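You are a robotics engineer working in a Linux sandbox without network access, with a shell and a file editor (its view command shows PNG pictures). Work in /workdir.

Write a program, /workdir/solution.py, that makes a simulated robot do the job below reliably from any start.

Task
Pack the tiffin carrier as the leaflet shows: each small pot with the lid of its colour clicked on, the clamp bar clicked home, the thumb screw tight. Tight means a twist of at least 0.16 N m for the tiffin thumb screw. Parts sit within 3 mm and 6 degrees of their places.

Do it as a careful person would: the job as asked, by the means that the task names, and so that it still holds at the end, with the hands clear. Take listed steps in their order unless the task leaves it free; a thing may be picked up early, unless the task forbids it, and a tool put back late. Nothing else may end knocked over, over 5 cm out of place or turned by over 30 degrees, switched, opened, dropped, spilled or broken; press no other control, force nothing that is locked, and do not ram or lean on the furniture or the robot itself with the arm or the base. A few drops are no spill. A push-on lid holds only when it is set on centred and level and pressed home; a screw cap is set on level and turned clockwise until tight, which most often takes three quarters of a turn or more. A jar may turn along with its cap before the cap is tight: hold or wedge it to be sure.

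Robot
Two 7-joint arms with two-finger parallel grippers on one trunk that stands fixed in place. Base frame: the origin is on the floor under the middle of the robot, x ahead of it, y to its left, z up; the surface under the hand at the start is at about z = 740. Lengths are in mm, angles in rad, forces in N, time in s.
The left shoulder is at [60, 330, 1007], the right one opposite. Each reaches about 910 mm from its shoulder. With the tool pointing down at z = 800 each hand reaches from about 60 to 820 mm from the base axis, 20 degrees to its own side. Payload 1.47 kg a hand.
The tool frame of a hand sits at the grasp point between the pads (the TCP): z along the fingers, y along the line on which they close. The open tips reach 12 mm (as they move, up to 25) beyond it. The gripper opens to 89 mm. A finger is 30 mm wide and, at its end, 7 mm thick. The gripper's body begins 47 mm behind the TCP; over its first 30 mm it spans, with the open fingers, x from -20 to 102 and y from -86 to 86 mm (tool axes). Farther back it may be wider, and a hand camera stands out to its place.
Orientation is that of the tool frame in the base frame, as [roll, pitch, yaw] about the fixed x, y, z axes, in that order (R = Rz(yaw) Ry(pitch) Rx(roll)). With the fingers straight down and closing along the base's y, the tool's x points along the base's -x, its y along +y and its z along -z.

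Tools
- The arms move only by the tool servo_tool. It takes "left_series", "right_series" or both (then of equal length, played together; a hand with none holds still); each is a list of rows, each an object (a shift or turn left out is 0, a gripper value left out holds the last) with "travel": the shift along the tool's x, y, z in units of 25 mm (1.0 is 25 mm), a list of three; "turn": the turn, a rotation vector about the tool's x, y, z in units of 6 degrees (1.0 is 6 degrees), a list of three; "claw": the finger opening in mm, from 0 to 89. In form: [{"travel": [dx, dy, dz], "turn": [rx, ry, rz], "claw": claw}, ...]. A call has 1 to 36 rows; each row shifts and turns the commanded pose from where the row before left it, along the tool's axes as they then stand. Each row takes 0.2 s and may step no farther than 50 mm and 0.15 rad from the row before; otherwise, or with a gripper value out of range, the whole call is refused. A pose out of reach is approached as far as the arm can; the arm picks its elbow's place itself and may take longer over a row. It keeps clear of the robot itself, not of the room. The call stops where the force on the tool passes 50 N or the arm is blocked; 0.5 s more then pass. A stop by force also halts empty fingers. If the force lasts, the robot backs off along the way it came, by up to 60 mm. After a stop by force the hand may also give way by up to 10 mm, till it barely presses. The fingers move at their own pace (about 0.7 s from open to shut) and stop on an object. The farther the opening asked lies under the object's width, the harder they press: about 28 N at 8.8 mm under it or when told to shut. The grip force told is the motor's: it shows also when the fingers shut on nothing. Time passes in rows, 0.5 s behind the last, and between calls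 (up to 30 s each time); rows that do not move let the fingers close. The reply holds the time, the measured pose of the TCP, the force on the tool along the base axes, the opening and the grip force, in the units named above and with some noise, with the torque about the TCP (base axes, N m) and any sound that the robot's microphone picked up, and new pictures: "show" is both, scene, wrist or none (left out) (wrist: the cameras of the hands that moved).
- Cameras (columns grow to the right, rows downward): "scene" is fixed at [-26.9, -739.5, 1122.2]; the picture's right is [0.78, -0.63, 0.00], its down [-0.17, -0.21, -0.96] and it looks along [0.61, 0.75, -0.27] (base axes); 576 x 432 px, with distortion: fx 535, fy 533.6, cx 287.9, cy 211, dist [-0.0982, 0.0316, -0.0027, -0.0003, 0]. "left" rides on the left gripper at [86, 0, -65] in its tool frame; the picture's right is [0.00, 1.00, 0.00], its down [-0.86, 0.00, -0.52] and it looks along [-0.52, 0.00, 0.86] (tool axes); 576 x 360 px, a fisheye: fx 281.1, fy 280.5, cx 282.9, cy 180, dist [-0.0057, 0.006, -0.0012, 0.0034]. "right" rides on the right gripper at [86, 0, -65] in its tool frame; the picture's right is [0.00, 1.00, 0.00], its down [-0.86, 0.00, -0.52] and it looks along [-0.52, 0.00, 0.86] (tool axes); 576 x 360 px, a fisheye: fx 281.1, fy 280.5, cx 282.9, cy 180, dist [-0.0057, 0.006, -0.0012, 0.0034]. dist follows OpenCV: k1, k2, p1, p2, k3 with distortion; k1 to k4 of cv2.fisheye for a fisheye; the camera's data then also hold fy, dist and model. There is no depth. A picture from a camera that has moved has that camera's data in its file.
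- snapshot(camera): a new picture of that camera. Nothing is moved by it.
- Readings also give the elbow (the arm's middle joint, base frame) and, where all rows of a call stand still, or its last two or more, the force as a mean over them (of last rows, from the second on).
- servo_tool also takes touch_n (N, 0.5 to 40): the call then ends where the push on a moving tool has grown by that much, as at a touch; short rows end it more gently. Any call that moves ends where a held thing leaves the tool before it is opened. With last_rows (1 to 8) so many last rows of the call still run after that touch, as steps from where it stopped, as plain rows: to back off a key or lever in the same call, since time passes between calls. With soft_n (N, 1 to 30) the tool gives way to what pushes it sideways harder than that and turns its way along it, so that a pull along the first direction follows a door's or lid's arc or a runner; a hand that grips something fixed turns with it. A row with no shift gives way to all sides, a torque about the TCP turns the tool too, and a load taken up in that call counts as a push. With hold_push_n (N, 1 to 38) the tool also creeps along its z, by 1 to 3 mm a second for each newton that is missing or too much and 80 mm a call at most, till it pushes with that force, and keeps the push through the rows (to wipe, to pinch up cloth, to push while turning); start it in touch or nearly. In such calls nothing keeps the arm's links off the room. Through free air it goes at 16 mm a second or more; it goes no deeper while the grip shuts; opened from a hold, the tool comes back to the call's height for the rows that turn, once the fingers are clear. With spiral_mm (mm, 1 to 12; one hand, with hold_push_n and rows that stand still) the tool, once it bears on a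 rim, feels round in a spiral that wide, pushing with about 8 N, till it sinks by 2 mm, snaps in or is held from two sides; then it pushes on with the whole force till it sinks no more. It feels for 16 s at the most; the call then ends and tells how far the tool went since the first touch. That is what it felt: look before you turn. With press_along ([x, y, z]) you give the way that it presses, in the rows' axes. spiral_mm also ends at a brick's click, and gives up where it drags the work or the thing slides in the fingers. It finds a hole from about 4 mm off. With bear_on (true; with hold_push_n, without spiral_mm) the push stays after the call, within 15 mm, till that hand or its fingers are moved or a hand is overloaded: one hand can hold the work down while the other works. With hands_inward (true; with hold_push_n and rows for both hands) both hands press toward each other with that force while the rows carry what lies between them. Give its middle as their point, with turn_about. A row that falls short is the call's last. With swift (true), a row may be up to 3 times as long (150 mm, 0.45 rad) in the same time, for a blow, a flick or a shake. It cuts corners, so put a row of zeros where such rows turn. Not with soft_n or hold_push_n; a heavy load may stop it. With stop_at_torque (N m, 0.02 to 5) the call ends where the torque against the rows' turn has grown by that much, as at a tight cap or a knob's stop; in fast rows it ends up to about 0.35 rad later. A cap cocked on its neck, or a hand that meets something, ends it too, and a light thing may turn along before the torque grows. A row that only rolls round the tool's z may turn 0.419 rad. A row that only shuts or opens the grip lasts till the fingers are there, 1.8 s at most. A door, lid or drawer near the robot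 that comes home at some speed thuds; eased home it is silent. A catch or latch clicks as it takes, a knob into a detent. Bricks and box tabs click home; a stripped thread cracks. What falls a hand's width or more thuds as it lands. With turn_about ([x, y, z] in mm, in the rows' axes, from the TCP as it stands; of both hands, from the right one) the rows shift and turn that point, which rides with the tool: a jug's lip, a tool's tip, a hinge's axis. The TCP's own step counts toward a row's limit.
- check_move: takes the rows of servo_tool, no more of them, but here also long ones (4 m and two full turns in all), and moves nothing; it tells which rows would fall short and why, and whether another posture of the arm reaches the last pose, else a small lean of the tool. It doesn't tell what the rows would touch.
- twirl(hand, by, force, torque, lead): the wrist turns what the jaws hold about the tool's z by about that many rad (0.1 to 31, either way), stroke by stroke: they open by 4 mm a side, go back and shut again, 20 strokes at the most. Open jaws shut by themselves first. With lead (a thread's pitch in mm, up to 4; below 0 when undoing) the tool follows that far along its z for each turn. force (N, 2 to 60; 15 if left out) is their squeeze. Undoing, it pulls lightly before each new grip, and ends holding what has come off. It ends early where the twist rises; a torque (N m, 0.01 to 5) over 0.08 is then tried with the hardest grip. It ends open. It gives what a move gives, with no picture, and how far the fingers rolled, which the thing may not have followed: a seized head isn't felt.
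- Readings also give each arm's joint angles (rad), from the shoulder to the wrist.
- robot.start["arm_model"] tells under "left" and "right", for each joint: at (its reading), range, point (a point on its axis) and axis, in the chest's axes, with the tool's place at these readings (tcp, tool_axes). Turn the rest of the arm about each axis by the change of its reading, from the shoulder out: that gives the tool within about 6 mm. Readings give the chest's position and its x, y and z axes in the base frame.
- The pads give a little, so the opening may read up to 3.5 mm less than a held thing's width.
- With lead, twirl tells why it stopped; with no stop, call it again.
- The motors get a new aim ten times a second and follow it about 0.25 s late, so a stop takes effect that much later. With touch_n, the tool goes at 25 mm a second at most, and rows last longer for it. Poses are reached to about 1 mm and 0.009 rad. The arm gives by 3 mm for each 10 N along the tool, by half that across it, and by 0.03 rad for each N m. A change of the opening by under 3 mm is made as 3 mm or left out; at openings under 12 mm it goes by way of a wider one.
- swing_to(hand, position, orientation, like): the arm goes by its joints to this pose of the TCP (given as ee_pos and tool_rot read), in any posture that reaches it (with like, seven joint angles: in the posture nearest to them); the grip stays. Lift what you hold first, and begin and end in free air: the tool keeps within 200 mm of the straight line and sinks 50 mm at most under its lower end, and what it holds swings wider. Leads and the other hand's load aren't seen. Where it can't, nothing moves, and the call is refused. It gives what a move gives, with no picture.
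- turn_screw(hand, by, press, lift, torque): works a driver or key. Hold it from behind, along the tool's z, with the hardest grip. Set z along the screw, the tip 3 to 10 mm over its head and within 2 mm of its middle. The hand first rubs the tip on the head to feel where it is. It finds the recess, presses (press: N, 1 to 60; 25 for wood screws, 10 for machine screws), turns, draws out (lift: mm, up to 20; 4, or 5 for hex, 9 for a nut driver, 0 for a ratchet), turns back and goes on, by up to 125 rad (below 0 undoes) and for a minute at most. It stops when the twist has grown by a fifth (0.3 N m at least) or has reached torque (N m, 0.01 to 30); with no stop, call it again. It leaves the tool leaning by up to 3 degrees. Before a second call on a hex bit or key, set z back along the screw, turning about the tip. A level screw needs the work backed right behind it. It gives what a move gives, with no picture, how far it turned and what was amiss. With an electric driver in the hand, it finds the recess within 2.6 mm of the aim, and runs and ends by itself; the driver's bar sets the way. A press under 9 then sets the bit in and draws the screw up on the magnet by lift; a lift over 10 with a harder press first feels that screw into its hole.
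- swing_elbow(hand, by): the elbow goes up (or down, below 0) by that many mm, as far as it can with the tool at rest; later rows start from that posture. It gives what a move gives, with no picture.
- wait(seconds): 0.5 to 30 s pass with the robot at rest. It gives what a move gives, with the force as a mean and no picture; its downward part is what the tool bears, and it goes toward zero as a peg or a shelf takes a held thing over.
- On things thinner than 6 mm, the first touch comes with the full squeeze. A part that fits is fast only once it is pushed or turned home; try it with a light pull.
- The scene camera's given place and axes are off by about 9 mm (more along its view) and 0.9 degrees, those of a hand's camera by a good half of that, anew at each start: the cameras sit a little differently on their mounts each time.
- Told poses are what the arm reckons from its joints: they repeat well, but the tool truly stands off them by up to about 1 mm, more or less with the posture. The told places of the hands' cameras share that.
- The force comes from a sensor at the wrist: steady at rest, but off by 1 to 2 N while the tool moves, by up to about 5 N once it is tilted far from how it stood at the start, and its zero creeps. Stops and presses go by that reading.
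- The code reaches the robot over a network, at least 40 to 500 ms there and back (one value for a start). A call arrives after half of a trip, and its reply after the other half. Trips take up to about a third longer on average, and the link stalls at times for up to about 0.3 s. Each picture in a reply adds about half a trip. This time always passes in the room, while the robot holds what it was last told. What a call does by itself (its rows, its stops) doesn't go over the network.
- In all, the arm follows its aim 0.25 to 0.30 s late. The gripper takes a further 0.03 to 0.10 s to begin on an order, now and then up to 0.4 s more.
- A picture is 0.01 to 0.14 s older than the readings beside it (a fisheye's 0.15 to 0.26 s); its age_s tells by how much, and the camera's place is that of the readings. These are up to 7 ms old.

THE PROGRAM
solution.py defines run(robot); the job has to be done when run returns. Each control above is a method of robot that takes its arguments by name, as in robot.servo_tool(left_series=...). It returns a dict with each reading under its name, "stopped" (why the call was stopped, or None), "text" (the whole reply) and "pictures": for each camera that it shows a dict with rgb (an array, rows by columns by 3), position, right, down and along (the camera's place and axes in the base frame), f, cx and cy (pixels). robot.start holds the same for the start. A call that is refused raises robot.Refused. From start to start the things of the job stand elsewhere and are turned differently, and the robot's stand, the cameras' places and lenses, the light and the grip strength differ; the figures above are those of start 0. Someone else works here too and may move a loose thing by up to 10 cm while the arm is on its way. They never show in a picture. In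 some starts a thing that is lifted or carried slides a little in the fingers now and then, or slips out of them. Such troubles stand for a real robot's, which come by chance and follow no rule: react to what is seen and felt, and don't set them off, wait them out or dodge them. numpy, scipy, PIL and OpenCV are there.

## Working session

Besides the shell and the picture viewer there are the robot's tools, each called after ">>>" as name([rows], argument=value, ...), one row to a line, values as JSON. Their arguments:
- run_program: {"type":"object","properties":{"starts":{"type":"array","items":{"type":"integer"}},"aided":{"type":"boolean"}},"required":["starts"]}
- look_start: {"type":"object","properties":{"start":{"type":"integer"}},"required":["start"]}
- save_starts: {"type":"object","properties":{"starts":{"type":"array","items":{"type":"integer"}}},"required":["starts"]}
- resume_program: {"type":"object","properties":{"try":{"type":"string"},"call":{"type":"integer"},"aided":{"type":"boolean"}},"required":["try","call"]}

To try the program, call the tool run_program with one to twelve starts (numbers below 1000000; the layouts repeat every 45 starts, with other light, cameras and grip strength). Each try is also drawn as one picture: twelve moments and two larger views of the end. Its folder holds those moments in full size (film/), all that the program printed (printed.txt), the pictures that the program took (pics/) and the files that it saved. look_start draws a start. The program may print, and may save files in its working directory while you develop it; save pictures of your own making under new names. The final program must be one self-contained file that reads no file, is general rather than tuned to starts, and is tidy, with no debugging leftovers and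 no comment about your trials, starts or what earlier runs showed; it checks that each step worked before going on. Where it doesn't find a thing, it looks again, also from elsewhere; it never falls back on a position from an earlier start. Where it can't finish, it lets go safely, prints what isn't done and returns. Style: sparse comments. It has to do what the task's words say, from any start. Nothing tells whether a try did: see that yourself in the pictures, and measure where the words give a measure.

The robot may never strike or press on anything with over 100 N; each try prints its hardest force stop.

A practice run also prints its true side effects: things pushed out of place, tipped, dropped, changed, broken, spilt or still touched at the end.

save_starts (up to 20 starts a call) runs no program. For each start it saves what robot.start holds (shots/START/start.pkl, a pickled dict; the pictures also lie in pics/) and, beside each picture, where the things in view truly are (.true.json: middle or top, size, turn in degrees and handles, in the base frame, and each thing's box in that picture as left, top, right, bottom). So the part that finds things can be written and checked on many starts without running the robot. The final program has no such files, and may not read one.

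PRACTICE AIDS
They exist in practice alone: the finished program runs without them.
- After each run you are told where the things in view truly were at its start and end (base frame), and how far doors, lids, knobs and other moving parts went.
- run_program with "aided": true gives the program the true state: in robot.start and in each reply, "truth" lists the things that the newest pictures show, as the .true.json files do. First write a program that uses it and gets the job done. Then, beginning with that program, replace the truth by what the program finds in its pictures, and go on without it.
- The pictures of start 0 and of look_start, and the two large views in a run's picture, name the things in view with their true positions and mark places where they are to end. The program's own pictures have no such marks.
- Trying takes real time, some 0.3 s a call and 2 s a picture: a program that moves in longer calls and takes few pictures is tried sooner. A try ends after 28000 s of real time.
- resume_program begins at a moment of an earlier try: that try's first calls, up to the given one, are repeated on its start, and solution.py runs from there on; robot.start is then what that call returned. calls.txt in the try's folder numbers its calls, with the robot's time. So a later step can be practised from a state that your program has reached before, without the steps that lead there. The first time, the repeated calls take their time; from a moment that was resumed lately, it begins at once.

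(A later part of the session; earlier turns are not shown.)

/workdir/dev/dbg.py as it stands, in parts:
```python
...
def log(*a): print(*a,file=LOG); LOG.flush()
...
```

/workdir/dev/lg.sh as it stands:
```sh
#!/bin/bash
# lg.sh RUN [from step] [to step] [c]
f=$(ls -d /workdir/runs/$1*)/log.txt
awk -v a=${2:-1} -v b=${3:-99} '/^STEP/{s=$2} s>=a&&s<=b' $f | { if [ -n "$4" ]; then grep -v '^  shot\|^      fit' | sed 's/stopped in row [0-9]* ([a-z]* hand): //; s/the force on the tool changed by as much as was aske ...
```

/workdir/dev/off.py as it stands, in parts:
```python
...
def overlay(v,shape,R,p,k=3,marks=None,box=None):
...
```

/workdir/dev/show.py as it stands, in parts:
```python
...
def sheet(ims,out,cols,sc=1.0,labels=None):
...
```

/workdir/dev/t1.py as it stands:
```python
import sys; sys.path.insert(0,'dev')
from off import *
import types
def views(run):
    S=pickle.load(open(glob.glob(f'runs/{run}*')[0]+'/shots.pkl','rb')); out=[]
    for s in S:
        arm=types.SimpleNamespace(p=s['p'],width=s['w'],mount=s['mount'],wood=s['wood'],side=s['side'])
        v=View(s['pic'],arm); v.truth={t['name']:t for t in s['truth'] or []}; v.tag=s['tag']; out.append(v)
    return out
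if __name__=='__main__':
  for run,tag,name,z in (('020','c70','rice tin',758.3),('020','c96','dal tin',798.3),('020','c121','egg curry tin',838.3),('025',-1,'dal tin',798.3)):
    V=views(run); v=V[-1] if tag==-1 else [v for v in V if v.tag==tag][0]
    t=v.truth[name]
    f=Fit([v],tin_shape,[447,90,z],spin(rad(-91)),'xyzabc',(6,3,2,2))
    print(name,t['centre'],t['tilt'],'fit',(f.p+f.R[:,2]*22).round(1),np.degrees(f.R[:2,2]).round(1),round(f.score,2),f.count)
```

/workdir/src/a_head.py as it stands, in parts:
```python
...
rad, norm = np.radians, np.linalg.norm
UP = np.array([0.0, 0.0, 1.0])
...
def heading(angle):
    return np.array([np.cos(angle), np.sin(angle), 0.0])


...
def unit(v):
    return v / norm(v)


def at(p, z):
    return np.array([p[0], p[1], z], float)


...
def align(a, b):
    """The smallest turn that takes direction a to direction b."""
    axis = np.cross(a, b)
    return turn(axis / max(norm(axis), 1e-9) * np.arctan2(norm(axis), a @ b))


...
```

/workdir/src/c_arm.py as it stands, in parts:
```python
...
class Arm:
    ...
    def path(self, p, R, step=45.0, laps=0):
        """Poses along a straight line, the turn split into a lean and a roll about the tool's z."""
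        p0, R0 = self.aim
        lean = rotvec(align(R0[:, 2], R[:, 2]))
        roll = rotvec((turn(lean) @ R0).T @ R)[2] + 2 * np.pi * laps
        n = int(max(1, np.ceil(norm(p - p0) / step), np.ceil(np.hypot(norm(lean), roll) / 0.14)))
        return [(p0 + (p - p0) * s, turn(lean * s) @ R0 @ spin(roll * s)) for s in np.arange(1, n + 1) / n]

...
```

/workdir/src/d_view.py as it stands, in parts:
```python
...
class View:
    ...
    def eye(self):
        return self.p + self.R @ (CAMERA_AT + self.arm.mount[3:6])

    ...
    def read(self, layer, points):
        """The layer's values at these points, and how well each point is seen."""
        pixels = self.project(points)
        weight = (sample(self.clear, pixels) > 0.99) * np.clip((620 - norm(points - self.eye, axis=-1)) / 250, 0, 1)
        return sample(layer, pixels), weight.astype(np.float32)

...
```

```bash
cd /workdir && dev/lg.sh 026_start1 11 14 c | cut -c1-170
```

```text
STEP 11 the lid on
 grasp lid [463.2 -56. 789.5] yaw 140 lean 0 True room 13.0
 c324 r n5 p [ 463.3 -55. 1009.9] yaw 140 lean 0 F [ 0.6 -0.5 -0.7] w 35.9 0.1 q7 1.2 
 c325 r n1 {'show': 'wrist'} p [ 463. -56. 1010.1] yaw 140 lean 0 F [ 0.8 -0.5 -0.5] w 35.9 0.0 q7 1.2 
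 take lid [463.3 -55.9 752. ] err [0.3 0.1 0. ] dyaw 0.0 tilt 0/0 sc 0.99 n 235
 grasp lid [463.3 -55.9 789.5] yaw 140 lean 0 True room 13.0
 c326 r n3 p [463.4 -56.7 885. ] yaw 140 lean 0 F [ 0.7 -0.9 -0.5] w 35.9 0.2 q7 1.0 
 c327 r n1 {'show': 'wrist'} p [463.2 -56.5 885.1] yaw 140 lean 0 F [ 0.9 -0.6 -0.6] w 35.9 0.0 q7 1.0 
 take lid [463.2 -55.7 752. ] err [0.2 0.3 0. ] dyaw 0.0 tilt 0/0 sc 0.97 n 470
 grasp lid [463.2 -55.7 789.5] yaw 140 lean 0 True room 12.8
 c328 r n2 p [462.8 -56.5 827.2] yaw 140 lean 0 F [ 0.8 -0.9 -0.7] w 35.9 0.2 q7 1.0 
 c329 r n1 {'show': 'wrist'} p [462.4 -56.2 827.5] yaw 140 lean 0 F [ 0.7 -0.5 -0.5] w 35.9 0.0 q7 1.0 
 take lid [463. -55.6 752. ] err [0. 0.4 0. ] dyaw 0.0 tilt 0/0 sc 0.86 n 444
 grasp lid [463. -55.6 789.5] yaw 140 lean 0 True room 12.6
 c330 r n2 p [462.8 -55.9 813.1] yaw 140 lean 0 F [ 0.6 -0.6 -0.5] w 35.9 0.1 q7 0.9 
 c331 r n8 {'touch_n': 5} p [462.7 -55.9 789.4] yaw 140 lean 0 F [ 0.7 -0.8 -0.5] w 35.9 0.0 q7 0.9 
 c332 r n1 p [462.7 -56. 789.6] yaw 140 lean 0 F [ 0.9 -0.7 -0.4] w 23.5 27.8 q7 0.9 
 c333 r n4 p [462.4 -55.6 815.2] yaw 140 lean 0 F [ 0.6 -0.7 -1.4] w 23.5 28.3 q7 0.9 
 c334 r n7 p [ 462.1 -55.6 1010. ] yaw 140 lean 0 F [ 0.9 -0.6 -1.4] w 23.5 28.2 q7 1.2 
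 c335 r n5 p [ 449.9 89.5 1008.4] yaw 180 lean 0 F [ 0.9 -1. -1.3] w 23.5 28.0 q7 0.6 
 c336 r n1 {'show': 'wrist'} p [ 449. 89.5 1008.4] yaw 180 lean 0 F [ 0.8 -0.7 -1.2] w 23.5 28.2 q7 0.6 
 hold lid [-0.3 0.1 37.6] ax [-0. -0.] [448.7 89.4 970.8] err [-0.3 0.4 -0.2] dyaw 0.0 tilt 0/0
 carrier True divided tin [449.2 89.8 878.3] err [ 0.2 -0.2 0.8] dyaw 0.4 tilt 0/0
 c337 r n3 {'touch_n': 3.5} p [ 449.7 89.9 1001.7] yaw 180 lean 0 F [ 0.6 -0.9 -1.2] w 23.5 28.6 q7 0.6 
 c338 r n13 {'touch_n': 2.5} p [449.8 90. 988.3] yaw 180 lean 0 F [ 0.6 -0.8 -1.1] w 23.5 28.0 q7 0.6 
 c339 r n8 {'touch_n': 3.5} p [449.2 89.6 964.9] yaw -180 lean 0 F [ 0.7 -0.7 -1.1] w 23.5 27.8 q7 0.6 
 c340 r n23 {'touch_n': 2} p [449.5 89.9 957.4] yaw -180 lean 0 F [ 0.5 -1. -0.3] w 23.5 28.2 q7 0.6 TOUCH
 lower True want [449.3 89.8 918.3] got [449.2 89.9 919.8]
 c341 r n1 p [449.5 89.9 957.4] yaw -180 lean 0 F [ 0.7 -1.1 -0.4] w 34.8 0.1 q7 0.6 
 c342 r n5 p [ 449.2 89.8 1010. ] yaw -180 lean 0 F [ 0.9 -1.1 -0.8] w 34.8 0.0 q7 0.6 
 c343 r n8 p [ 430. 54.9 1009.4] yaw -120 lean 0 F [ 0.8 -0.6 -0.7] w 69.7 0.1 q7 -0.4 
 c344 r n1 {'show': 'wrist'} p [ 429.9 55.1 1009.5] yaw -120 lean 0 F [ 0.6 -0.7 -0.6] w 69.7 0.0 q7 -0.4 
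 c345 r n8 p [ 410.3 90.1 1010.3] yaw 180 lean 0 F [ 0.6 -0.9 -0.6] w 69.7 0.0 q7 0.7 
 c346 r n1 {'show': 'wrist'} p [ 410. 90.2 1010.2] yaw 180 lean 0 F [ 0.5 -0.7 -0.5] w 69.7 0.1 q7 0.7 
 take lid [449. 89.8 918.3] err [-0. -0.2 -1.7] dyaw 0.0 tilt 0/0 sc 0.68 n 437
 take frame [449.2 90. 752. ] err [ 0.2 -0. 0. ] dyaw -0.1 tilt 0/0 sc 0.72 n 135
 nested True (array([449.3, 89.9, 919.3]), array([ 0.2, -0.6]), np.float64(0.81)) [449. 89.8 918.3] err [-0. -0.2 -1.7] dyaw 0.0 tilt 0/0
DONE 11 call 346 41s [449. 89.8 918.3] err [-0. -0.2 -1.7] dyaw 0.0 tilt 0/0
STEP 12 the clamp bar clicked home
 grasp clamp bar [ 485.2 -254.6 790. ] yaw -90 lean 0 True room 8.1
 c347 r n12 p [ 484.6 -253.5 1010.8] yaw -89 lean 0 F [ 0.1 -0.4 0. ] w 33.5 0.1 q7 -1.1 
 c348 r n1 {'show': 'wrist'} p [ 484.8 -254.1 1010.8] yaw -90 lean 0 F [ 0.7 -0.9 -0.5] w 33.5 0.1 q7 -1.1 
 take clamp bar [ 485.2 -254.9 762. ] err [0.2 0.1 0. ] dyaw 0.2 tilt 0/0 sc 0.90 n 324
 grasp clamp bar [ 485.2 -254.9 790. ] yaw -90 lean 0 True room 8.0
 c349 r n3 p [ 485.8 -255.1 886.3] yaw -90 lean 0 F [ 1. -0.7 -0.4] w 33.5 0.1 q7 -1.1 
 c350 r n1 {'show': 'wrist'} p [ 485.8 -255.5 886.1] yaw -90 lean 0 F [ 0.6 -0.7 -0.5] w 33.5 0.0 q7 -1.1 
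 take clamp bar [ 485.3 -255. 762. ] err [0.3 0. 0. ] dyaw 0.2 tilt 0/0 sc 0.88 n 648
 grasp clamp bar [ 485.3 -255. 790. ] yaw -90 lean 0 True room 7.9
 c351 r n2 p [ 484.8 -254.3 828.3] yaw -90 lean 0 F [ 0.4 -0.4 -0.7] w 33.5 0.1 q7 -1.0 
 c352 r n1 {'show': 'wrist'} p [ 485.6 -255.1 828.3] yaw -90 lean 0 F [ 0.5 -0.7 -0.6] w 33.5 0.0 q7 -1.0 
 take clamp bar [ 485.3 -255.1 762. ] err [ 0.3 -0.1 0. ] dyaw 0.0 tilt 0/0 sc 0.86 n 648
 grasp clamp bar [ 485.3 -255.1 790. ] yaw -90 lean 0 True room 7.9
 c353 r n2 p [ 485.7 -255. 814.3] yaw -90 lean 0 F [ 0.6 -0.9 -0.6] w 33.5 0.0 q7 -1.0 
 c354 r n9 {'touch_n': 5} p [ 485.7 -255.5 789.9] yaw -90 lean 0 F [ 0.7 -0.9 -0.4] w 33.5 0.0 q7 -0.9 
 c355 r n1 p [ 485.8 -255.7 790. ] yaw -90 lean 0 F [ 0.6 -1. -0.3] w 33.5 0.0 q7 -0.9 
 c356 r n1 p [ 485.8 -254.6 789.9] yaw -90 lean 0 F [ 0.6 -1.1 -0.9] w 33.5 0.1 q7 -0.9 
 c357 r n1 p [ 485.7 -254.5 789.9] yaw -90 lean 0 F [ 0.6 -1. -0.5] w 21.9 28.0 q7 -0.9 
 c358 r n4 p [ 485.9 -254.5 814.6] yaw -90 lean 0 F [ 0.5 -0.9 -1.4] w 21.9 28.0 q7 -1.0 
 c359 r n7 p [ 484.9 -254. 1004.8] yaw -90 lean 0 F [ 0.6 -0.8 -1.5] w 21.9 28.3 q7 -1.1 
 c360 r n12 p [ 451. 89.8 1004.5] yaw -90 lean 0 F [ 0.6 -1.1 -1.9] w 21.9 27.7 q7 -1.0 
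 c361 r n1 {'show': 'wrist'} p [ 450.2 89.7 1004.6] yaw -90 lean 0 F [ 0.6 -0.9 -1.5] w 21.9 27.5 q7 -1.0 
 hold clamp bar [-0.3 -0. 27.9] ax [-0.2 0. ] [450.2 89.3 976.7] err [ 0.2 -0.7 -0.3] dyaw -0.0 tilt 0/0
 carrier True lid [449.4 89.4 918.3] err [ 0.4 -0.6 -1.7] dyaw 0.0 tilt 0/0
 c362 r n5 {'touch_n': 4.5} p [448.2 90.7 992.5] yaw -90 lean 0 F [ 0.7 -0.8 -1.3] w 21.9 27.4 q7 -1.0 
 c363 r n10 {'touch_n': 3.5} p [448.2 90.5 983.7] yaw -90 lean 0 F [ 0.7 -0.7 -1.4] w 21.9 28.0 q7 -1.0 
 c364 r n18 {'touch_n': 3} p [448.9 90.4 978.3] yaw -90 lean 0 F [ 1.6 -1. -0.1] w 21.9 27.7 q7 -1.0 TOUCH
 lower True want [449.2 90. 950. ] got [448.9 90. 950.4]
 c365 r n5 {'hold_push_n': 10} p [449. 90.5 978.1] yaw -90 lean 0 F [ 1.2 -1.4 8.8] w 21.9 27.8 q7 -1.0 
 c366 r n5 {'hold_push_n': 14} p [449.4 90.7 978. ] yaw -90 lean 0 F [-0.5 -2.5 13.4] w 21.9 28.1 q7 -1.0 
 c367 r n5 {'hold_push_n': 18} p [449.4 90.6 976.6] yaw -90 lean 0 F [-3.6 -5.8 17.3] w 21.9 28.0 q7 -1.0 ['heard: snap']
 c368 r n1 p [449.3 90.6 976.5] yaw -90 lean 0 F [ 0.4 -1. -0.4] w 34.3 0.1 q7 -1.0 
 c369 r n5 p [ 447.6 90.4 1024.3] yaw -90 lean 0 F [ 0.4 -1. -0.5] w 34.3 0.1 q7 -1.0 
 c370 r n1 p [ 449.3 50. 1034.6] yaw -90 lean 0 F [ 0.6 -0.8 -0.5] w 70.5 0.1 q7 -1.0 
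 c371 r n1 {'show': 'wrist'} p [ 449.3 50. 1034.6] yaw -90 lean 0 F [ 0.6 -0.9 -0.5] w 70.5 0.2 q7 -1.0 
 take clamp bar [449.8 89.9 949. ] err [ 0.7 -0.2 -0. ] dyaw -0.5 tilt 0/0 sc 0.80 n 251
DONE 12 call 371 52s [449.8 89.9 949. ] err [ 0.7 -0.2 -0. ] dyaw -0.5 tilt 0/0
STEP 13 the thumb screw in the bar
 grasp thumb screw [ 281.9 -273.2 785.6] yaw 116 lean 0 True room 16.7
 c372 r n20 p [ 281.4 -273. 1010.2] yaw 116 lean 0 F [ 0.5 -0.8 -0.7] w 41.3 0.0 q7 1.8 
 c373 r n1 {'show': 'wrist'} p [ 281.8 -272.8 1010.4] yaw 116 lean 0 F [ 0.5 -0.7 -0.5] w 41.3 0.2 q7 1.8 
 take thumb screw [ 280.3 -265.2 766.8] err [ 0.2 -0.3 -0.2] dyaw 0.0 tilt 90/90 sc 0.59 n 205
 grasp thumb screw [ 283.3 -271.5 785.6] yaw 115 lean 0 True room 16.7
 c374 r n3 p [ 283.1 -271.3 881.1] yaw 115 lean 0 F [ 0.5 -0.9 -0.6] w 41.3 0.0 q7 1.8 
 c375 r n1 {'show': 'wrist'} p [ 283.3 -271.2 880.2] yaw 115 lean 0 F [ 0.5 -0.9 -0.4] w 41.3 0.1 q7 1.8 
 take thumb screw [ 280.6 -265.1 766.8] err [ 0.2 -0.4 -0.2] dyaw 0.0 tilt 90/90 sc 0.61 n 393
 grasp thumb screw [ 283.8 -271.3 785.6] yaw 117 lean 0 True room 16.7
 c376 r n2 p [ 282.8 -271.2 823.3] yaw 117 lean 0 F [ 0.4 -1.6 -0.6] w 41.3 0.1 q7 1.8 
 c377 r n1 {'show': 'wrist'} p [ 283.1 -271. 823.4] yaw 117 lean 0 F [ 0.6 -1. -0.5] w 41.3 0.0 q7 1.8 
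 take thumb screw [ 279.8 -263.7 764.5] err [-0.6 1. -2.3] dyaw 0.0 tilt 91/90 sc 0.66 n 347
 grasp thumb screw [ 283. -269.9 783.3] yaw 117 lean 0 True room 14.5
 c378 r n2 p [ 283. -269.6 806.8] yaw 117 lean 0 F [ 0.4 -1. -0.7] w 41.3 0.0 q7 1.8 
 c379 r n8 {'touch_n': 5} p [ 283.1 -269.5 782.9] yaw 116 lean 0 F [ 0.5 -0.8 -0.7] w 41.3 0.1 q7 1.8 
 c380 r n1 p [ 283.1 -269.5 783.1] yaw 116 lean 0 F [ 0.4 -0.8 -0.2] w 29.7 28.0 q7 1.8 
 c381 r n4 p [ 283.6 -268.8 808.5] yaw 116 lean 0 F [ 0.7 -0.9 -1.4] w 29.7 28.2 q7 1.8 
 c382 r n9 p [ 283.4 -268.7 1059.5] yaw 116 lean 0 F [ 0.2 -0.7 -1.2] w 29.7 27.7 q7 1.8 
 c383 r n22 p [ 370.3 -98.6 1060.3] yaw -73 lean 0 F [ 0.2 -1.1 -1.3] w 29.7 27.7 q7 -0.6 
 c384 r n12 p [ 455.9 71.9 1060.3] yaw -73 lean 91 F [ 0.1 -1. 0.4] w 29.7 27.8 q7 -1.1 
 c385 r n2 p [ 455.2 71.7 1028.6] yaw -73 lean 90 F [ 0.8 -1.4 -0.9] w 29.7 27.9 q7 -1.2 
 c386 r n1 {'show': 'wrist'} p [ 455.3 71.7 1028.7] yaw -73 lean 90 F [ 0.7 -1.1 -0.4] w 29.7 28.2 q7 -1.2 
 hold thumb screw [-7.3 -0.1 18.6] ax [57.3 -0.3] [ 449.7 89.5 1021.5] err [-0.3 2.4 -1.5] dyaw 0.0 tilt 0/1
 carrier True lid [449.4 89.4 918.3] err [ 0.4 -0.6 -1.7] dyaw 0.0 tilt 0/0
 c387 r n8 {'touch_n': 4.5} p [ 456.5 72.2 1006.3] yaw -73 lean 90 F [ 0.8 -0.9 -0.5] w 29.7 28.0 q7 -1.3 
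 c388 r n33 {'touch_n': 3} p [ 456.3 71.9 1001.4] yaw -73 lean 90 F [ 0.8 -1. 0.8] w 29.7 28.4 q7 -1.3 TOUCH
 c389 r n26 {'touch_n': 5} p [ 456.3 71.8 1001.3] yaw -73 lean 91 F [ 1.1 -0.9 1. ] w 29.2 28.2 q7 -1.3 TOUCH
 lower False want [449.8 89.9 983.3] got [450.7 89.6 994.2]
 c390 r n1 p [ 456.3 72.1 1027.6] yaw -73 lean 91 F [ 0.7 -1.4 -0.8] w 29.2 28.0 q7 -1.3 
 c391 r n1 p [ 455.2 72.5 1028. ] yaw -73 lean 91 F [ 0.8 -1.2 -0.6] w 29.2 27.7 q7 -1.3 
 c392 r n1 {'show': 'wrist'} p [ 455.3 72.5 1028.1] yaw -73 lean 91 F [ 0.8 -1.3 -0.7] w 29.2 27.9 q7 -1.3 
 hold thumb screw [-7.3 -0.1 18.6] ax [57.3 -0.3] [ 449.7 90.3 1021. ] err [-0.3 2.3 -2. ] dyaw 0.0 tilt 0/1
 carrier True lid [449.4 89.4 918.3] err [ 0.4 -0.6 -1.7] dyaw 0.0 tilt 0/0
 c393 r n8 {'touch_n': 4.5} p [ 455.4 72.6 1006.4] yaw -73 lean 91 F [ 0.7 -1.1 -0.7] w 29.2 28.0 q7 -1.3 
 c394 r n33 {'touch_n': 3} p [454.8 73.6 998.7] yaw -73 lean 91 F [ 0.8 -0.3 -1. ] w 29.2 27.9 q7 -1.3 TOUCH
 c395 r n22 {'touch_n': 5} p [454.8 73.5 998.5] yaw -73 lean 91 F [ 0.7 -0.8 -0.6] w 29.2 27.7 q7 -1.3 TOUCH
 lower False want [449.8 89.9 983.3] got [449.2 91.3 991.4]
 c396 r n2 p [ 454.7 73. 1029.1] yaw -73 lean 91 F [ 0.9 -1.5 -0.2] w 29.2 28.1 q7 -1.3 
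 c397 r n1 p [ 455.8 72.1 1028.5] yaw -73 lean 90 F [ 0.9 -1. -0.5] w 29.2 28.0 q7 -1.3 
 c398 r n1 {'show': 'wrist'} p [ 455.7 72.2 1028.6] yaw -73 lean 90 F [ 0.7 -1. -0.5] w 29.2 27.7 q7 -1.3 
 hold thumb screw [-7.2 -0.1 18.6] ax [57.3 -0.3] [ 450.1 90. 1021.5] err [-0.9 1.9 -2.5] dyaw 0.0 tilt 0/1
 carrier True lid [449.4 89.4 918.3] err [ 0.4 -0.6 -1.7] dyaw 0.0 tilt 0/0
 c399 r n8 {'touch_n': 4.5} p [ 455.4 71.9 1006. ] yaw -73 lean 90 F [ 0.8 -1. -0.4] w 29.2 27.6 q7 -1.3 
 c400 r n33 {'touch_n': 3} p [ 455.5 71.8 1001.3] yaw -73 lean 90 F [ 1.2 -0.8 1.1] w 29.2 27.8 q7 -1.3 TOUCH
 c401 r n26 {'touch_n': 5} p [454.4 74.2 988.5] yaw -73 lean 91 F [ 0.5 -0.7 0.1] w 29.2 28.3 q7 -1.4 TOUCH
 lower True want [449.8 91.1 983.3] got [448.8 92. 981.5]
 c402 r n1 p [454.7 72.9 988.6] yaw -73 lean 91 F [ 1. -1.1 0.5] w 45.1 0.1 q7 -1.4 
 c403 r n4 p [ 455.1 71.7 1038.9] yaw -73 lean 91 F [ 0.6 -1. 0.4] w 45.1 0.1 q7 -1.3 
 c404 r n12 p [ 458.1 68.9 1060.2] yaw -73 lean 0 F [ 1.5 -1.7 -0.8] w 45.1 0.0 q7 -0.7 
DONE 13 call 404 73s [448.8 92. 981.5] err [-0.2 2. -2.5] dyaw 0.0 tilt 0/0
STEP 14 the thumb screw tight
 c405 r n14 p [ 453.7 80.3 1055.8] yaw -123 lean 0 F [ 0.6 -1. -0.6] w 50.0 0.0 q7 0.3 ['right hand out of reach, approached as far as the arm can: row 7 (row 7: joint 1 
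 c406 r n1 {'show': 'wrist'} p [ 453.6 80.5 1055.9] yaw -123 lean 0 F [ 0.6 -1.1 -0.6] w 50.0 0.0 q7 0.3 
 take thumb screw [448.3 88.8 981.5] err [-0.7 -1.2 -2.5] dyaw 0.0 tilt 0/0 sc 0.84 n 80
 c407 r n1 p [ 448.2 89.2 1018.3] yaw -123 lean 0 F [ 0.5 -0.7 -0.5] w 50.0 0.0 q7 0.3 
 c408 r n7 {'touch_n': 4} p [447.9 88.8 999.6] yaw -123 lean 0 F [ 0.4 -0.7 -0.6] w 50.0 0.0 q7 0.3 
 c409 r twirl n0 {'by': 18, 'force': 15, 'torque': 0.21, 'lead': 1.25} p [449.4 90.1 998.9] yaw 81 lean 1 F [ 0.3 -0.5 -0.3] w 44.0 0.1 q7 3.0 ['fingers rolled: 8.325', '
 c410 r twirl n0 {'by': 18, 'force': 15, 'torque': 0.21, 'lead': 1.25} p [449.2 90.4 997.9] yaw 82 lean 1 F [ 0.3 -0.8 -0.2] w 43.5 0.1 q7 2.9 ['fingers rolled: 6.58', 's
 c411 r twirl n0 {'by': 18, 'force': 15, 'torque': 0.21, 'lead': 1.25} p [448.2 87.4 995.7] yaw 73 lean 2 F [ 0.4 -0.6 -0.4] w 44.3 0.0 q7 3.1 ['fingers rolled: 8.395', '
 c412 r twirl n0 {'by': 18, 'force': 15, 'torque': 0.21, 'lead': 1.25} p [448.5 87.7 994.9] yaw 72 lean 2 F [ 0.1 -1.1 -0.7] w 44.0 0.0 q7 3.1 ['fingers rolled: 6.283', '
 c413 r twirl n0 {'by': 18, 'force': 15, 'torque': 0.21, 'lead': 1.25} p [448.9 88.9 993.9] yaw 155 lean 1 F [ 0.1 -0.8 -0.1] w 44.0 0.1 q7 1.7 the twist at the wrist ros
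 c414 r n5 p [ 448.5 88.7 1040.1] yaw 155 lean 1 F [-0.1 -0.9 -0.4] w 44.0 0.0 q7 1.7 
DONE 14 call 414 419s [448.3 88.8 981.5] err [ 0.3 -1.2 5.5] dyaw 0.0 tilt 0/0
 c415 r n12 p [ 338.7 -400. 1060. ] yaw 180 lean 0 F [ 0.3 -0.8 0. ] w 88.3 0.1 q7 0.8 
steps done 15 calls 415 shots 96 1375s
```

```bash
cd /workdir && dev/lg.sh 026_start0 12 12 c | cut -c1-170 | head -50; ls runs/026_start1 runs/026_start1/pics | head -30; grep DONE runs/026_start1/log.txt | cut -c1-150
```

```text
STEP 12 the clamp bar clicked home
 grasp clamp bar [ 584.4 -304.2 790. ] yaw -90 lean 0 True room 7.9
 c363 r n12 p [ 584.6 -304.9 1009.5] yaw -90 lean 1 F [-1.1 0.5 -0.5] w 33.7 0.0 q7 -1.6 
 c364 r n1 {'show': 'wrist'} p [ 584.6 -304.8 1009.5] yaw -90 lean 0 F [-0.9 0.5 -0.2] w 33.7 0.0 q7 -1.6 
 NOT THERE thumb screw [ 484.6 -276.8 768.4] err [ 7.8 -17.9 -3.5] dyaw 0.0 tilt 66/90
 search ['thumb screw'] missing ['thumb screw']
 take clamp bar [ 584.7 -304.1 762. ] err [-0.3 0.9 0. ] dyaw 0.0 tilt 0/0 sc 0.73 n 324
 grasp clamp bar [ 584.7 -304.1 790. ] yaw -90 lean 0 True room 8.1
 c365 r n3 p [ 585.1 -304.1 884.3] yaw -90 lean 0 F [-0.9 0.3 0.1] w 33.7 0.1 q7 -1.7 
 c366 r n1 {'show': 'wrist'} p [ 585. -304.2 884.5] yaw -90 lean 0 F [-1. 0.2 0. ] w 33.7 0.1 q7 -1.7 
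 take clamp bar [ 584.9 -304.1 762. ] err [-0.1 0.9 0. ] dyaw 0.2 tilt 0/0 sc 0.75 n 648
 grasp clamp bar [ 584.9 -304.1 790. ] yaw -90 lean 0 True room 7.9
 c367 r n2 p [ 585.6 -304.8 827.5] yaw -90 lean 0 F [-0.2 0.1 -0.4] w 33.7 0.1 q7 -1.7 
 c368 r n1 {'show': 'wrist'} p [ 585.2 -304.5 827.5] yaw -90 lean 0 F [-0.8 0.2 -0.1] w 33.7 0.2 q7 -1.7 
 take clamp bar [ 584.9 -304.4 762. ] err [-0.1 0.6 0. ] dyaw 0.2 tilt 0/0 sc 0.71 n 648
 grasp clamp bar [ 584.9 -304.4 790. ] yaw -90 lean 0 True room 7.6
 c369 r n2 p [ 584. -304.4 813.9] yaw -90 lean 0 F [-0.8 0.2 0. ] w 33.7 0.0 q7 -1.8 
 c370 r n8 {'touch_n': 5} p [ 584.5 -304.1 790.1] yaw -90 lean 0 F [-0.7 0.2 -0.1] w 33.7 0.1 q7 -1.8 
 c371 r n1 p [ 584.4 -304.1 790. ] yaw -90 lean 0 F [-1.1 0.2 0.2] w 22.1 28.2 q7 -1.8 
 c372 r n4 p [ 584. -303.7 814.9] yaw -90 lean 0 F [-0.9 0.4 -0.9] w 22.1 28.5 q7 -1.7 
 c373 r n7 p [ 583.5 -303.6 1005.1] yaw -90 lean 0 F [-0.9 0.2 -1.1] w 22.1 27.7 q7 -1.6 
 c374 r n12 p [ 547.4 40.6 1004.9] yaw -91 lean 0 F [-0.8 0. -0.7] w 22.1 28.5 q7 -1.0 
 c375 r n1 {'show': 'wrist'} p [ 546.9 40.5 1004.1] yaw -91 lean 0 F [-0.8 0.2 -0.9] w 22.1 27.6 q7 -1.0 
 hold clamp bar [-0.6 0.3 28. ] ax [0.2 0.1] [547.2 40. 976.1] err [-0.8 1. 0.1] dyaw 0.0 tilt 0/0
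 carrier True lid [548.5 39.6 918.3] err [-0.5 0.6 -1.7] dyaw 0.0 tilt 0/0
 c376 r n5 {'touch_n': 4.5} p [547. 40.4 991.1] yaw -91 lean 0 F [-0.6 0.2 -1.1] w 22.1 27.8 q7 -1.0 
 c377 r n9 {'touch_n': 3.5} p [547.3 40.3 982.6] yaw -91 lean 0 F [-0.4 0.1 -0.6] w 22.1 27.4 q7 -1.0 
 c378 r n17 {'touch_n': 3} p [547.7 40.4 978.3] yaw -91 lean 0 F [-0.6 0.3 0.5] w 22.1 28.4 q7 -1.0 TOUCH
 lower True want [547.6 39.9 950. ] got [548. 39.9 950.3]
 c379 r n5 {'hold_push_n': 10} p [547.7 40.4 978.1] yaw -91 lean 1 F [-0.5 -0.4 8.6] w 22.1 27.8 q7 -1.0 
 c380 r n5 {'hold_push_n': 14} p [548. 40.4 978. ] yaw -91 lean 1 F [-2.1 -1.6 13.7] w 22.1 27.8 q7 -1.0 
 c381 r n5 {'hold_push_n': 18} p [548.2 40.4 977.9] yaw -91 lean 1 F [-3.8 -2.8 17.6] w 22.1 27.7 q7 -1.0 
 c382 r n5 {'hold_push_n': 22} p [548.6 41. 973.9] yaw -91 lean 1 F [-4.6 -3. 18.4] w 22.1 27.6 q7 -1.0 
 !! TROUBLE 382 the clamp bar has not clicked home
 !! set_aside
 c383 r n2 p [547.7 40.2 989.6] yaw -91 lean 0 F [-0.9 0.3 -1.1] w 22.1 28.3 q7 -1.0 
 c384 r n8 p [ 410. -132.9 1006.2] yaw -60 lean 0 F [-0.9 0.1 -0.7] w 22.1 27.2 q7 -1.5 
 c385 r n4 p [ 411.9 -134.7 849.8] yaw -60 lean 0 F [-1.3 0.1 -1.2] w 22.1 28.3 q7 -1.6 
 c386 r n20 {'touch_n': 4.5} p [ 411.6 -133.6 789.7] yaw -60 lean 0 F [-0.8 0.2 -0.8] w 22.1 28.5 q7 -1.7 
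 c387 r n25 {'touch_n': 3} p [ 412.2 -133.1 777.2] yaw -60 lean 0 F [-0.9 0. 0. ] w 22.1 27.8 q7 -1.7 TOUCH
 lower True want [ 411.5 -134.1 752. ] got [ 412.6 -133.4 749.2]
 c388 r n1 p [ 412.2 -133.1 777.2] yaw -60 lean 0 F [-1. 0.2 0.2] w 34.3 0.0 q7 -1.7 
 c389 r n5 p [ 411.5 -134. 822.1] yaw -60 lean 0 F [-0.9 0.2 -0.2] w 34.3 0.0 q7 -1.6 
 c390 r n16 p [ 410.1 -133.3 1010.3] yaw -60 lean 1 F [-0.9 0.1 -0.1] w 34.3 0.0 q7 -1.5 
STEP 12 the clamp bar clicked home
 grasp clamp bar [ 412.6 -133.4 780. ] yaw -60 lean 0 True room 10.4
 c391 r n1 p [ 411.8 -132.8 1009.6] yaw -60 lean 0 F [-0.9 0. -0.1] w 34.3 0.1 q7 -1.5 
 c392 r n1 {'show': 'wrist'} p [ 411.5 -132.8 1009.3] yaw -60 lean 0 F [-1. 0. 0.] w 34.3 0.1 q7 -1.5 
 take clamp bar [ 412.1 -133.1 752. ] err [-0.9 0.9 0. ] dyaw -0.3 tilt 0/0 sc 0.90 n 324
 grasp clamp bar [ 412.1 -133.1 780. ] yaw -60 lean 0 True room 10.4
runs/026_start1:
calls.txt
film
film.png
log.txt
pics
printed.txt
shots.pkl
solution.py
states.pkl

runs/026_start1/pics:
000_left.json
000_left.png
000_right.json
000_right.png
000_scene.json
000_scene.png
003_left.json
003_left.png
005_left.json
005_left.png
008_left.json
008_left.png
012_right.json
012_right.png
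014_right.json
014_right.png
017_right.json
017_right.png
DONE 0 call 42 97s 
DONE 1 call 74 86s [450.1  89.  758.3] err [ 0.1 -0.   0.8] dyaw 0.2 tilt 0/0
DONE 2 call 105 81s [450.   89.2 798.3] err [0.  0.2 0.8] dyaw -0.2 tilt 0/0
DONE 3 call 129 77s [448.9  89.5 838.3] err [-0.1 -0.5  0.8] dyaw -0.7 tilt 0/0
DONE 4 call 155 71s [449.2  89.5 878.3] err [ 0.2 -0.5  0.8] dyaw 0.4 tilt 0/0
DONE 5 call 177 49s [416.9  89.5 883.3] err [-0.1  0.5  0.3] dyaw 0.0 tilt 0/0
DONE 6 call 217 94s [482.1  90.3 883.3] err [-0.9  0.3  0.3] dyaw 0.0 tilt 0/0
DONE 7 call 248 70s [417.7  89.4 899.3] err [1.7 0.4 1.1] dyaw 0.0 tilt 0/0
DONE 8 call 279 74s [481.4  90.6 899.3] err [-0.6  0.6  1.1] dyaw 0.0 tilt 0/0
DONE 9 call 301 42s [449.9  55.9 883.3] err [-0.1  0.9  0.3] dyaw 0.0 tilt 0/0
DONE 10 call 322 43s [448.8 124.1 883.3] err [-0.2  0.1  0.3] dyaw 0.0 tilt 0/0
DONE 11 call 346 41s [449.   89.8 918.3] err [-0.  -0.2 -1.7] dyaw 0.0 tilt 0/0
DONE 12 call 371 52s [449.8  89.9 949. ] err [ 0.7 -0.2 -0. ] dyaw -0.5 tilt 0/0
DONE 13 call 404 73s [448.8  92.  981.5] err [-0.2  2.  -2.5] dyaw 0.0 tilt 0/0
DONE 14 call 414 419s [448.3  88.8 981.5] err [ 0.3 -1.2  5.5] dyaw 0.0 tilt 0/0
```

```bash
cd /workdir && cat > dev/u1.py <<'EOF'
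import sys; sys.path.insert(0,'dev')
from t1 import *
V=views('026_start1'); by={v.tag:v for v in V}
ims=[]
for tag in ('c375','c377','c386','c406'):
    v=by[tag]; t=v.truth['tiffin thumb screw']; print(tag,t)
    c=np.array(t['centre'],float)
    if t['tilt']>45:
        ax=-heading(rad(116)); ax=heading(rad(116)); 
        p=np.array([280.3,-265.2,766.8]); ax=unit(at(p-c,0))
        R=align(UP,ax); p=at(c+12*ax,766.8)
    else: R=np.eye(3); p=c+UP*12
    ims.append(overlay(v,screw_shape,R,p,k=4,box=520))
sheet(ims,'dev/a.png',2,1.0)
EOF
python3 dev/u1.py
```

```text
c375 {'name': 'tiffin thumb screw', 'centre': [275.0, -254.0, 767.0], 'size': [30.0, 30.0, 38.0], 'yaw': 26.0, 'tilt': 90, 'foot_top_z': [750.0, 784.0]}Traceback (most recent call last):
  File "/workdir/dev/u1.py", line 13, in <module>
    ims.append(overlay(v,screw_shape,R,p,k=4,box=520))
               ~~~~~~~^^^^^^^^^^^^^^^^^^^^^^^^^^^^^^^
  File "/workdir/dev/off.py", line 19, in overlay
    im=cv2.resize(v.raw,None,fx=k,fy=k,interpolation=cv2.INTER_CUBIC)
                  ^^^^^
AttributeError: 'View' object has no attribute 'raw'
```

View /workdir/dev/a.png

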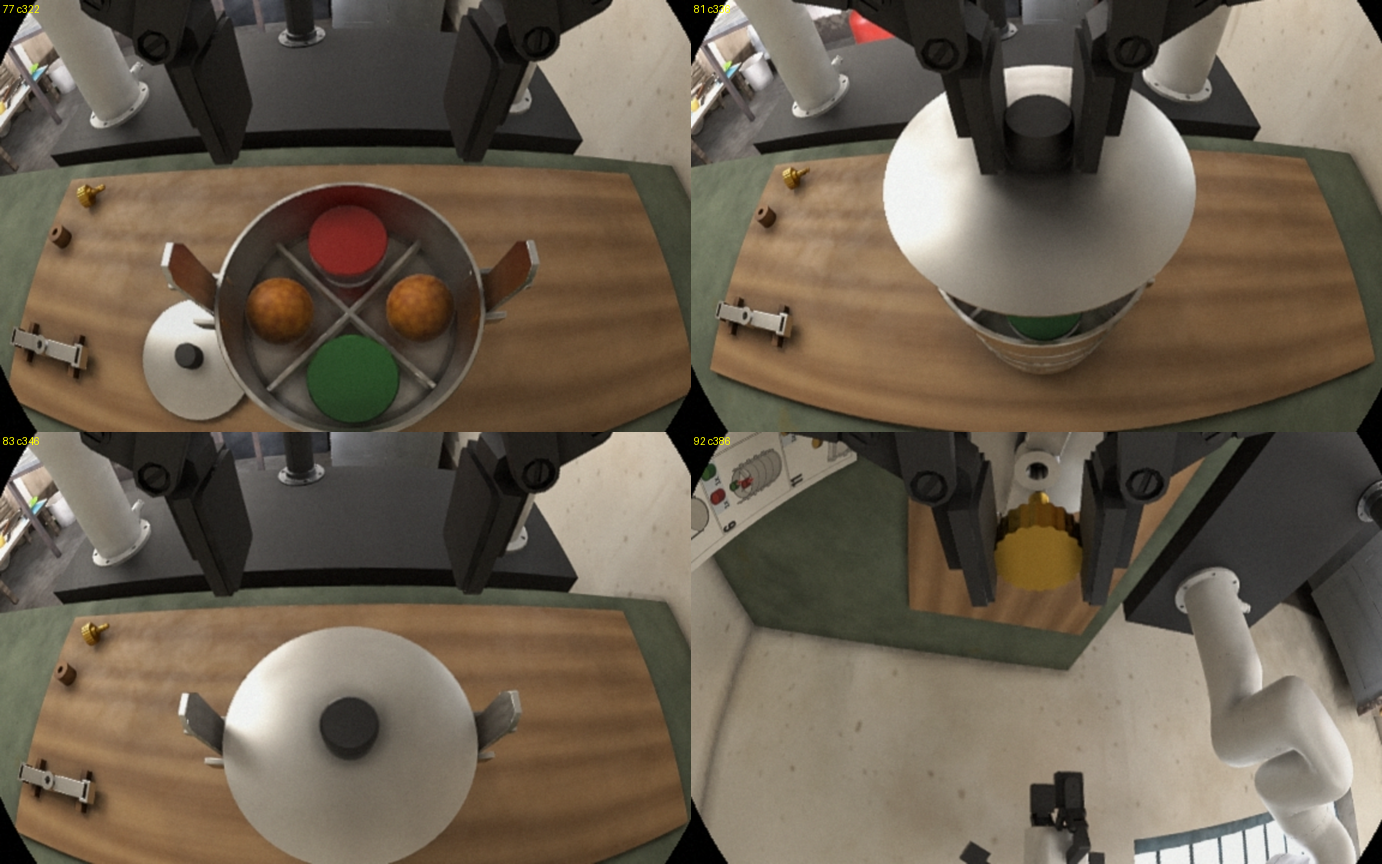

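```bash
cd /workdir && sed -i "s/v.tag=s\['tag'\]; out.append(v)/v.tag=s['tag']; v.raw=s['pic']['rgb']; out.append(v)/" dev/t1.py && python3 dev/u1.py
```

```text
c375 {'name': 'tiffin thumb screw', 'centre': [275.0, -254.0, 767.0], 'size': [30.0, 30.0, 38.0], 'yaw': 26.0, 'tilt': 90, 'foot_top_z': [750.0, 784.0]}
c377 {'name': 'tiffin thumb screw', 'centre': [275.0, -254.0, 767.0], 'size': [30.0, 30.0, 38.0], 'yaw': 26.0, 'tilt': 90, 'foot_top_z': [750.0, 784.0]}
c386 {'name': 'tiffin thumb screw', 'centre': [450.0, 87.0, 1011.0], 'size': [30.0, 30.0, 38.0], 'yaw': -82.0, 'tilt': 1, 'foot_top_z': [992.0, 1031.0]}
c406 {'name': 'tiffin thumb screw', 'centre': [449.0, 90.0, 972.0], 'size': [30.0, 30.0, 38.0], 'yaw': -82.0, 'tilt': 0, 'foot_top_z': [952.0, 991.0]}
```

View /workdir/dev/a.png

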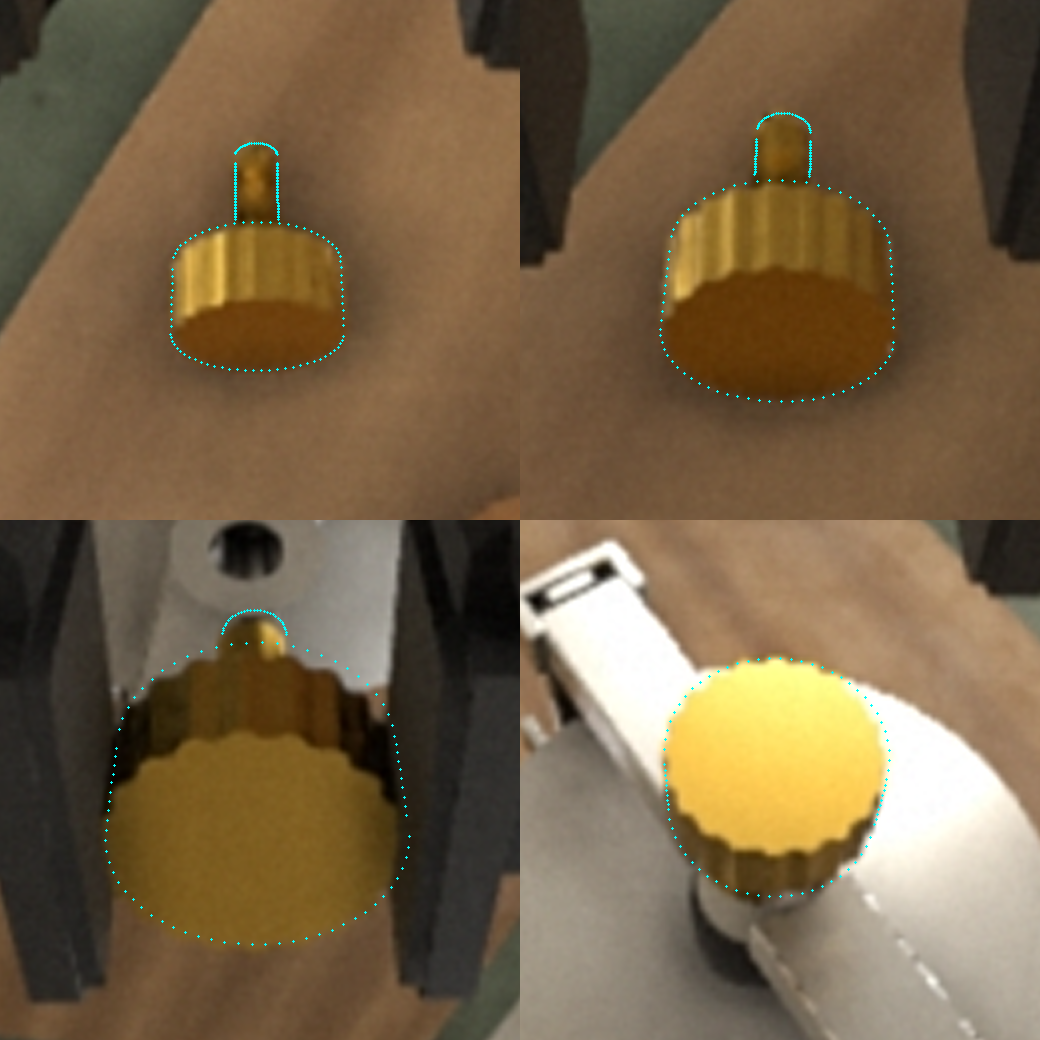

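```bash
cd /workdir && grep -B4 "hold p\|hold ch" runs/026_start1/log.txt runs/026_start0/log.txt | grep -v "shot\|n[0-9]* p" | cut -d- -f2- | tr -s ' ' | cut -c1-150 | grep -v '^$' | head -40
cat > dev/u2.py <<'EOF'
import sys,re; sys.path.insert(0,'dev')
from t1 import *
ims=[]
for run in ('026_start1','026_start0'):
    V=views(run); L=open(f'runs/{run}/log.txt').read().split('\n'); last=None
    for l in L:
        if l.startswith('  shot'): last=int(l.split()[1])
        m=re.match(r'    hold (pickle pot|chutney pot) \[',l)
        if m:
            v=V[last]; t=v.truth[m[1]]; print(v.tag,t['centre'],t['size'],t['tilt'],v.R.T@(t['centre']-v.p))
            ims.append(overlay(v,pot_shape,np.eye(3),np.array(t['centre'])-UP*12,k=4,box=440))
sheet(ims[:6],'dev/a.png',3,1.0)
EOF
python3 dev/u2.py
```

```text
 fit xyzb 8 sc 0.82 n 78 dp [-2.1 -0.1 0.4] dr [-0. -1.9 0. ]
 fit xyzb 22 sc 0.78 n 78 dp [-2.1 -0.1 0.4] dr [-0. -1.9 0. ]
 fit xy 5 sc 0.54 n 77 dp [-1.3 -0.1 0. ] dr [0. 0. 0.]
7.6 -0. 39.3] ax [-0.1 -0.1] [414.9 88. 972.4] err [-1. 0. 0.4] dyaw 0.0 tilt 0/0
-
 c191 r servo n1 {'show': 'wrist'} p [ 475.6 90. 1011.9] yaw -179 lean 0 F [ 0.2 -0.5 -0.8] w 34.0 16.3 q7 0.7 
 fit xyzb 8 sc 0.62 n 85 dp [-3.2 0. 3.3] dr [ 0. -0.9 -0. ]
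 fit xyzb 22 sc 0.60 n 85 dp [-3.2 0. 3.3] dr [ 0. -0.9 0. ]
0. 42.4] ax [0.9 0.1] [478.3 90.1 969.5] err [-3.5 0.1 -3.5] dyaw 0.0 tilt 1/0
-
 fit xyzb 8 sc 0.66 n 88 dp [-0.7 0.3 0.5] dr [-0. -2.1 -0. ]
 fit xyzb 22 sc 0.67 n 88 dp [-0.7 0.3 0.5] dr [-0. -2.1 0. ]
 fit xy 5 sc 0.45 n 85 dp [ 0.3 0.2 -0. ] dr [0. 0. 0.]
0.2 42.4] ax [1.2 0.5] [482.2 91. 972.7] err [-0.8 0. 0.7] dyaw 0.0 tilt 0/0
-
 fit xyzb 8 sc 1.00 n 46 dp [0.1 0.1 0.3] dr [ 0. -0.1 0. ]
 fit xyzb 22 sc 1.00 n 46 dp [0. 0.1 0.4] dr [-0. -0.1 -0. ]
 fit xy 5 sc 1.00 n 46 dp [ 0.4 0.1 -0. ] dr [0. 0. 0.]
4.7 0.2 26.5] ax [-0.3 -0.1] [416.8 89.2 979.7] err [-0.2 0.1 0.5] dyaw 0.0 tilt 0/0
-
 fit xyzb 8 sc 0.89 n 43 dp [-0.2 0.1 0.5] dr [-0. -0.3 -0. ]
 fit xyzb 22 sc 0.90 n 42 dp [-0.2 0.1 0.5] dr [ 0. -0.3 0. ]
 fit xy 5 sc 0.90 n 41 dp [0.2 0.1 0. ] dr [0. 0. 0.]
0.2 0.2] [482.6 90.2 978.4] err [0.6 0.1 0.2] dyaw 0.0 tilt 0/0
-
 fit xyzb 8 sc 0.89 n 80 dp [-1.7 0.1 0.6] dr [-0. -2. 0.]
 fit xyzb 22 sc 0.89 n 80 dp [-1.7 0.1 0.5] dr [-0. -2. -0.]
 fit xy 5 sc 0.62 n 78 dp [-0.7 0.1 0. ] dr [0. 0. 0.]
7.4 0. 39.4] ax [0.1 0. ] [513.3 40.7 972.1] err [-1.7 0.7 0.1] dyaw 0.0 tilt 0/0
-
 fit xyzb 8 sc 0.75 n 77 dp [-1.7 0.1 0.4] dr [-0. -2.5 -0. ]
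 fit xyzb 22 sc 0.74 n 77 dp [-1.7 0.1 0.4] dr [-0. -2.5 -0. ]
 fit xy 5 sc 0.38 n 75 dp [0. 0. 0.] dr [0. 0. 0.]
0.1] [580. 39.6 972. ] err [-1. 0.6 0. ] dyaw 0.0 tilt 0/0
-
 fit xyzb 8 sc 0.99 n 48 dp [-0.8 0.2 0.9] dr [-0. -0.8 0. ]
 fit xyzb 22 sc 1.00 n 47 dp [-0.9 0.2 0.9] dr [ 0. -0.7 0. ]
 fit xy 5 sc 1.00 n 46 dp [0.2 0.2 0. ] dr [0. 0. 0.]
4.9 0.1 26.3] ax [0.1 0.1] [515.4 41.5 978.6] err [-0.6 0.5 0.4] dyaw 0.0 tilt 0/0
-
c170 [416.0, 88.0, 984.0] [34.0, 34.0, 24.0] 0 [-6.54  0.04 27.74]
c191 [482.0, 90.0, 985.0] [34.0, 34.0, 24.0] 0 [ 6.47  0.11 26.88]
c210 [483.0, 91.0, 984.0] [34.0, 34.0, 24.0] 0 [ 3.47 -0.06 31.08]
c155 [515.0, 40.0, 984.0] [34.0, 34.0, 24.0] 0 [-5.63  0.73 27.49]
c177 [581.0, 39.0, 984.0] [34.0, 34.0, 24.0] 0 [ 7.    0.67 27.2 ]
```

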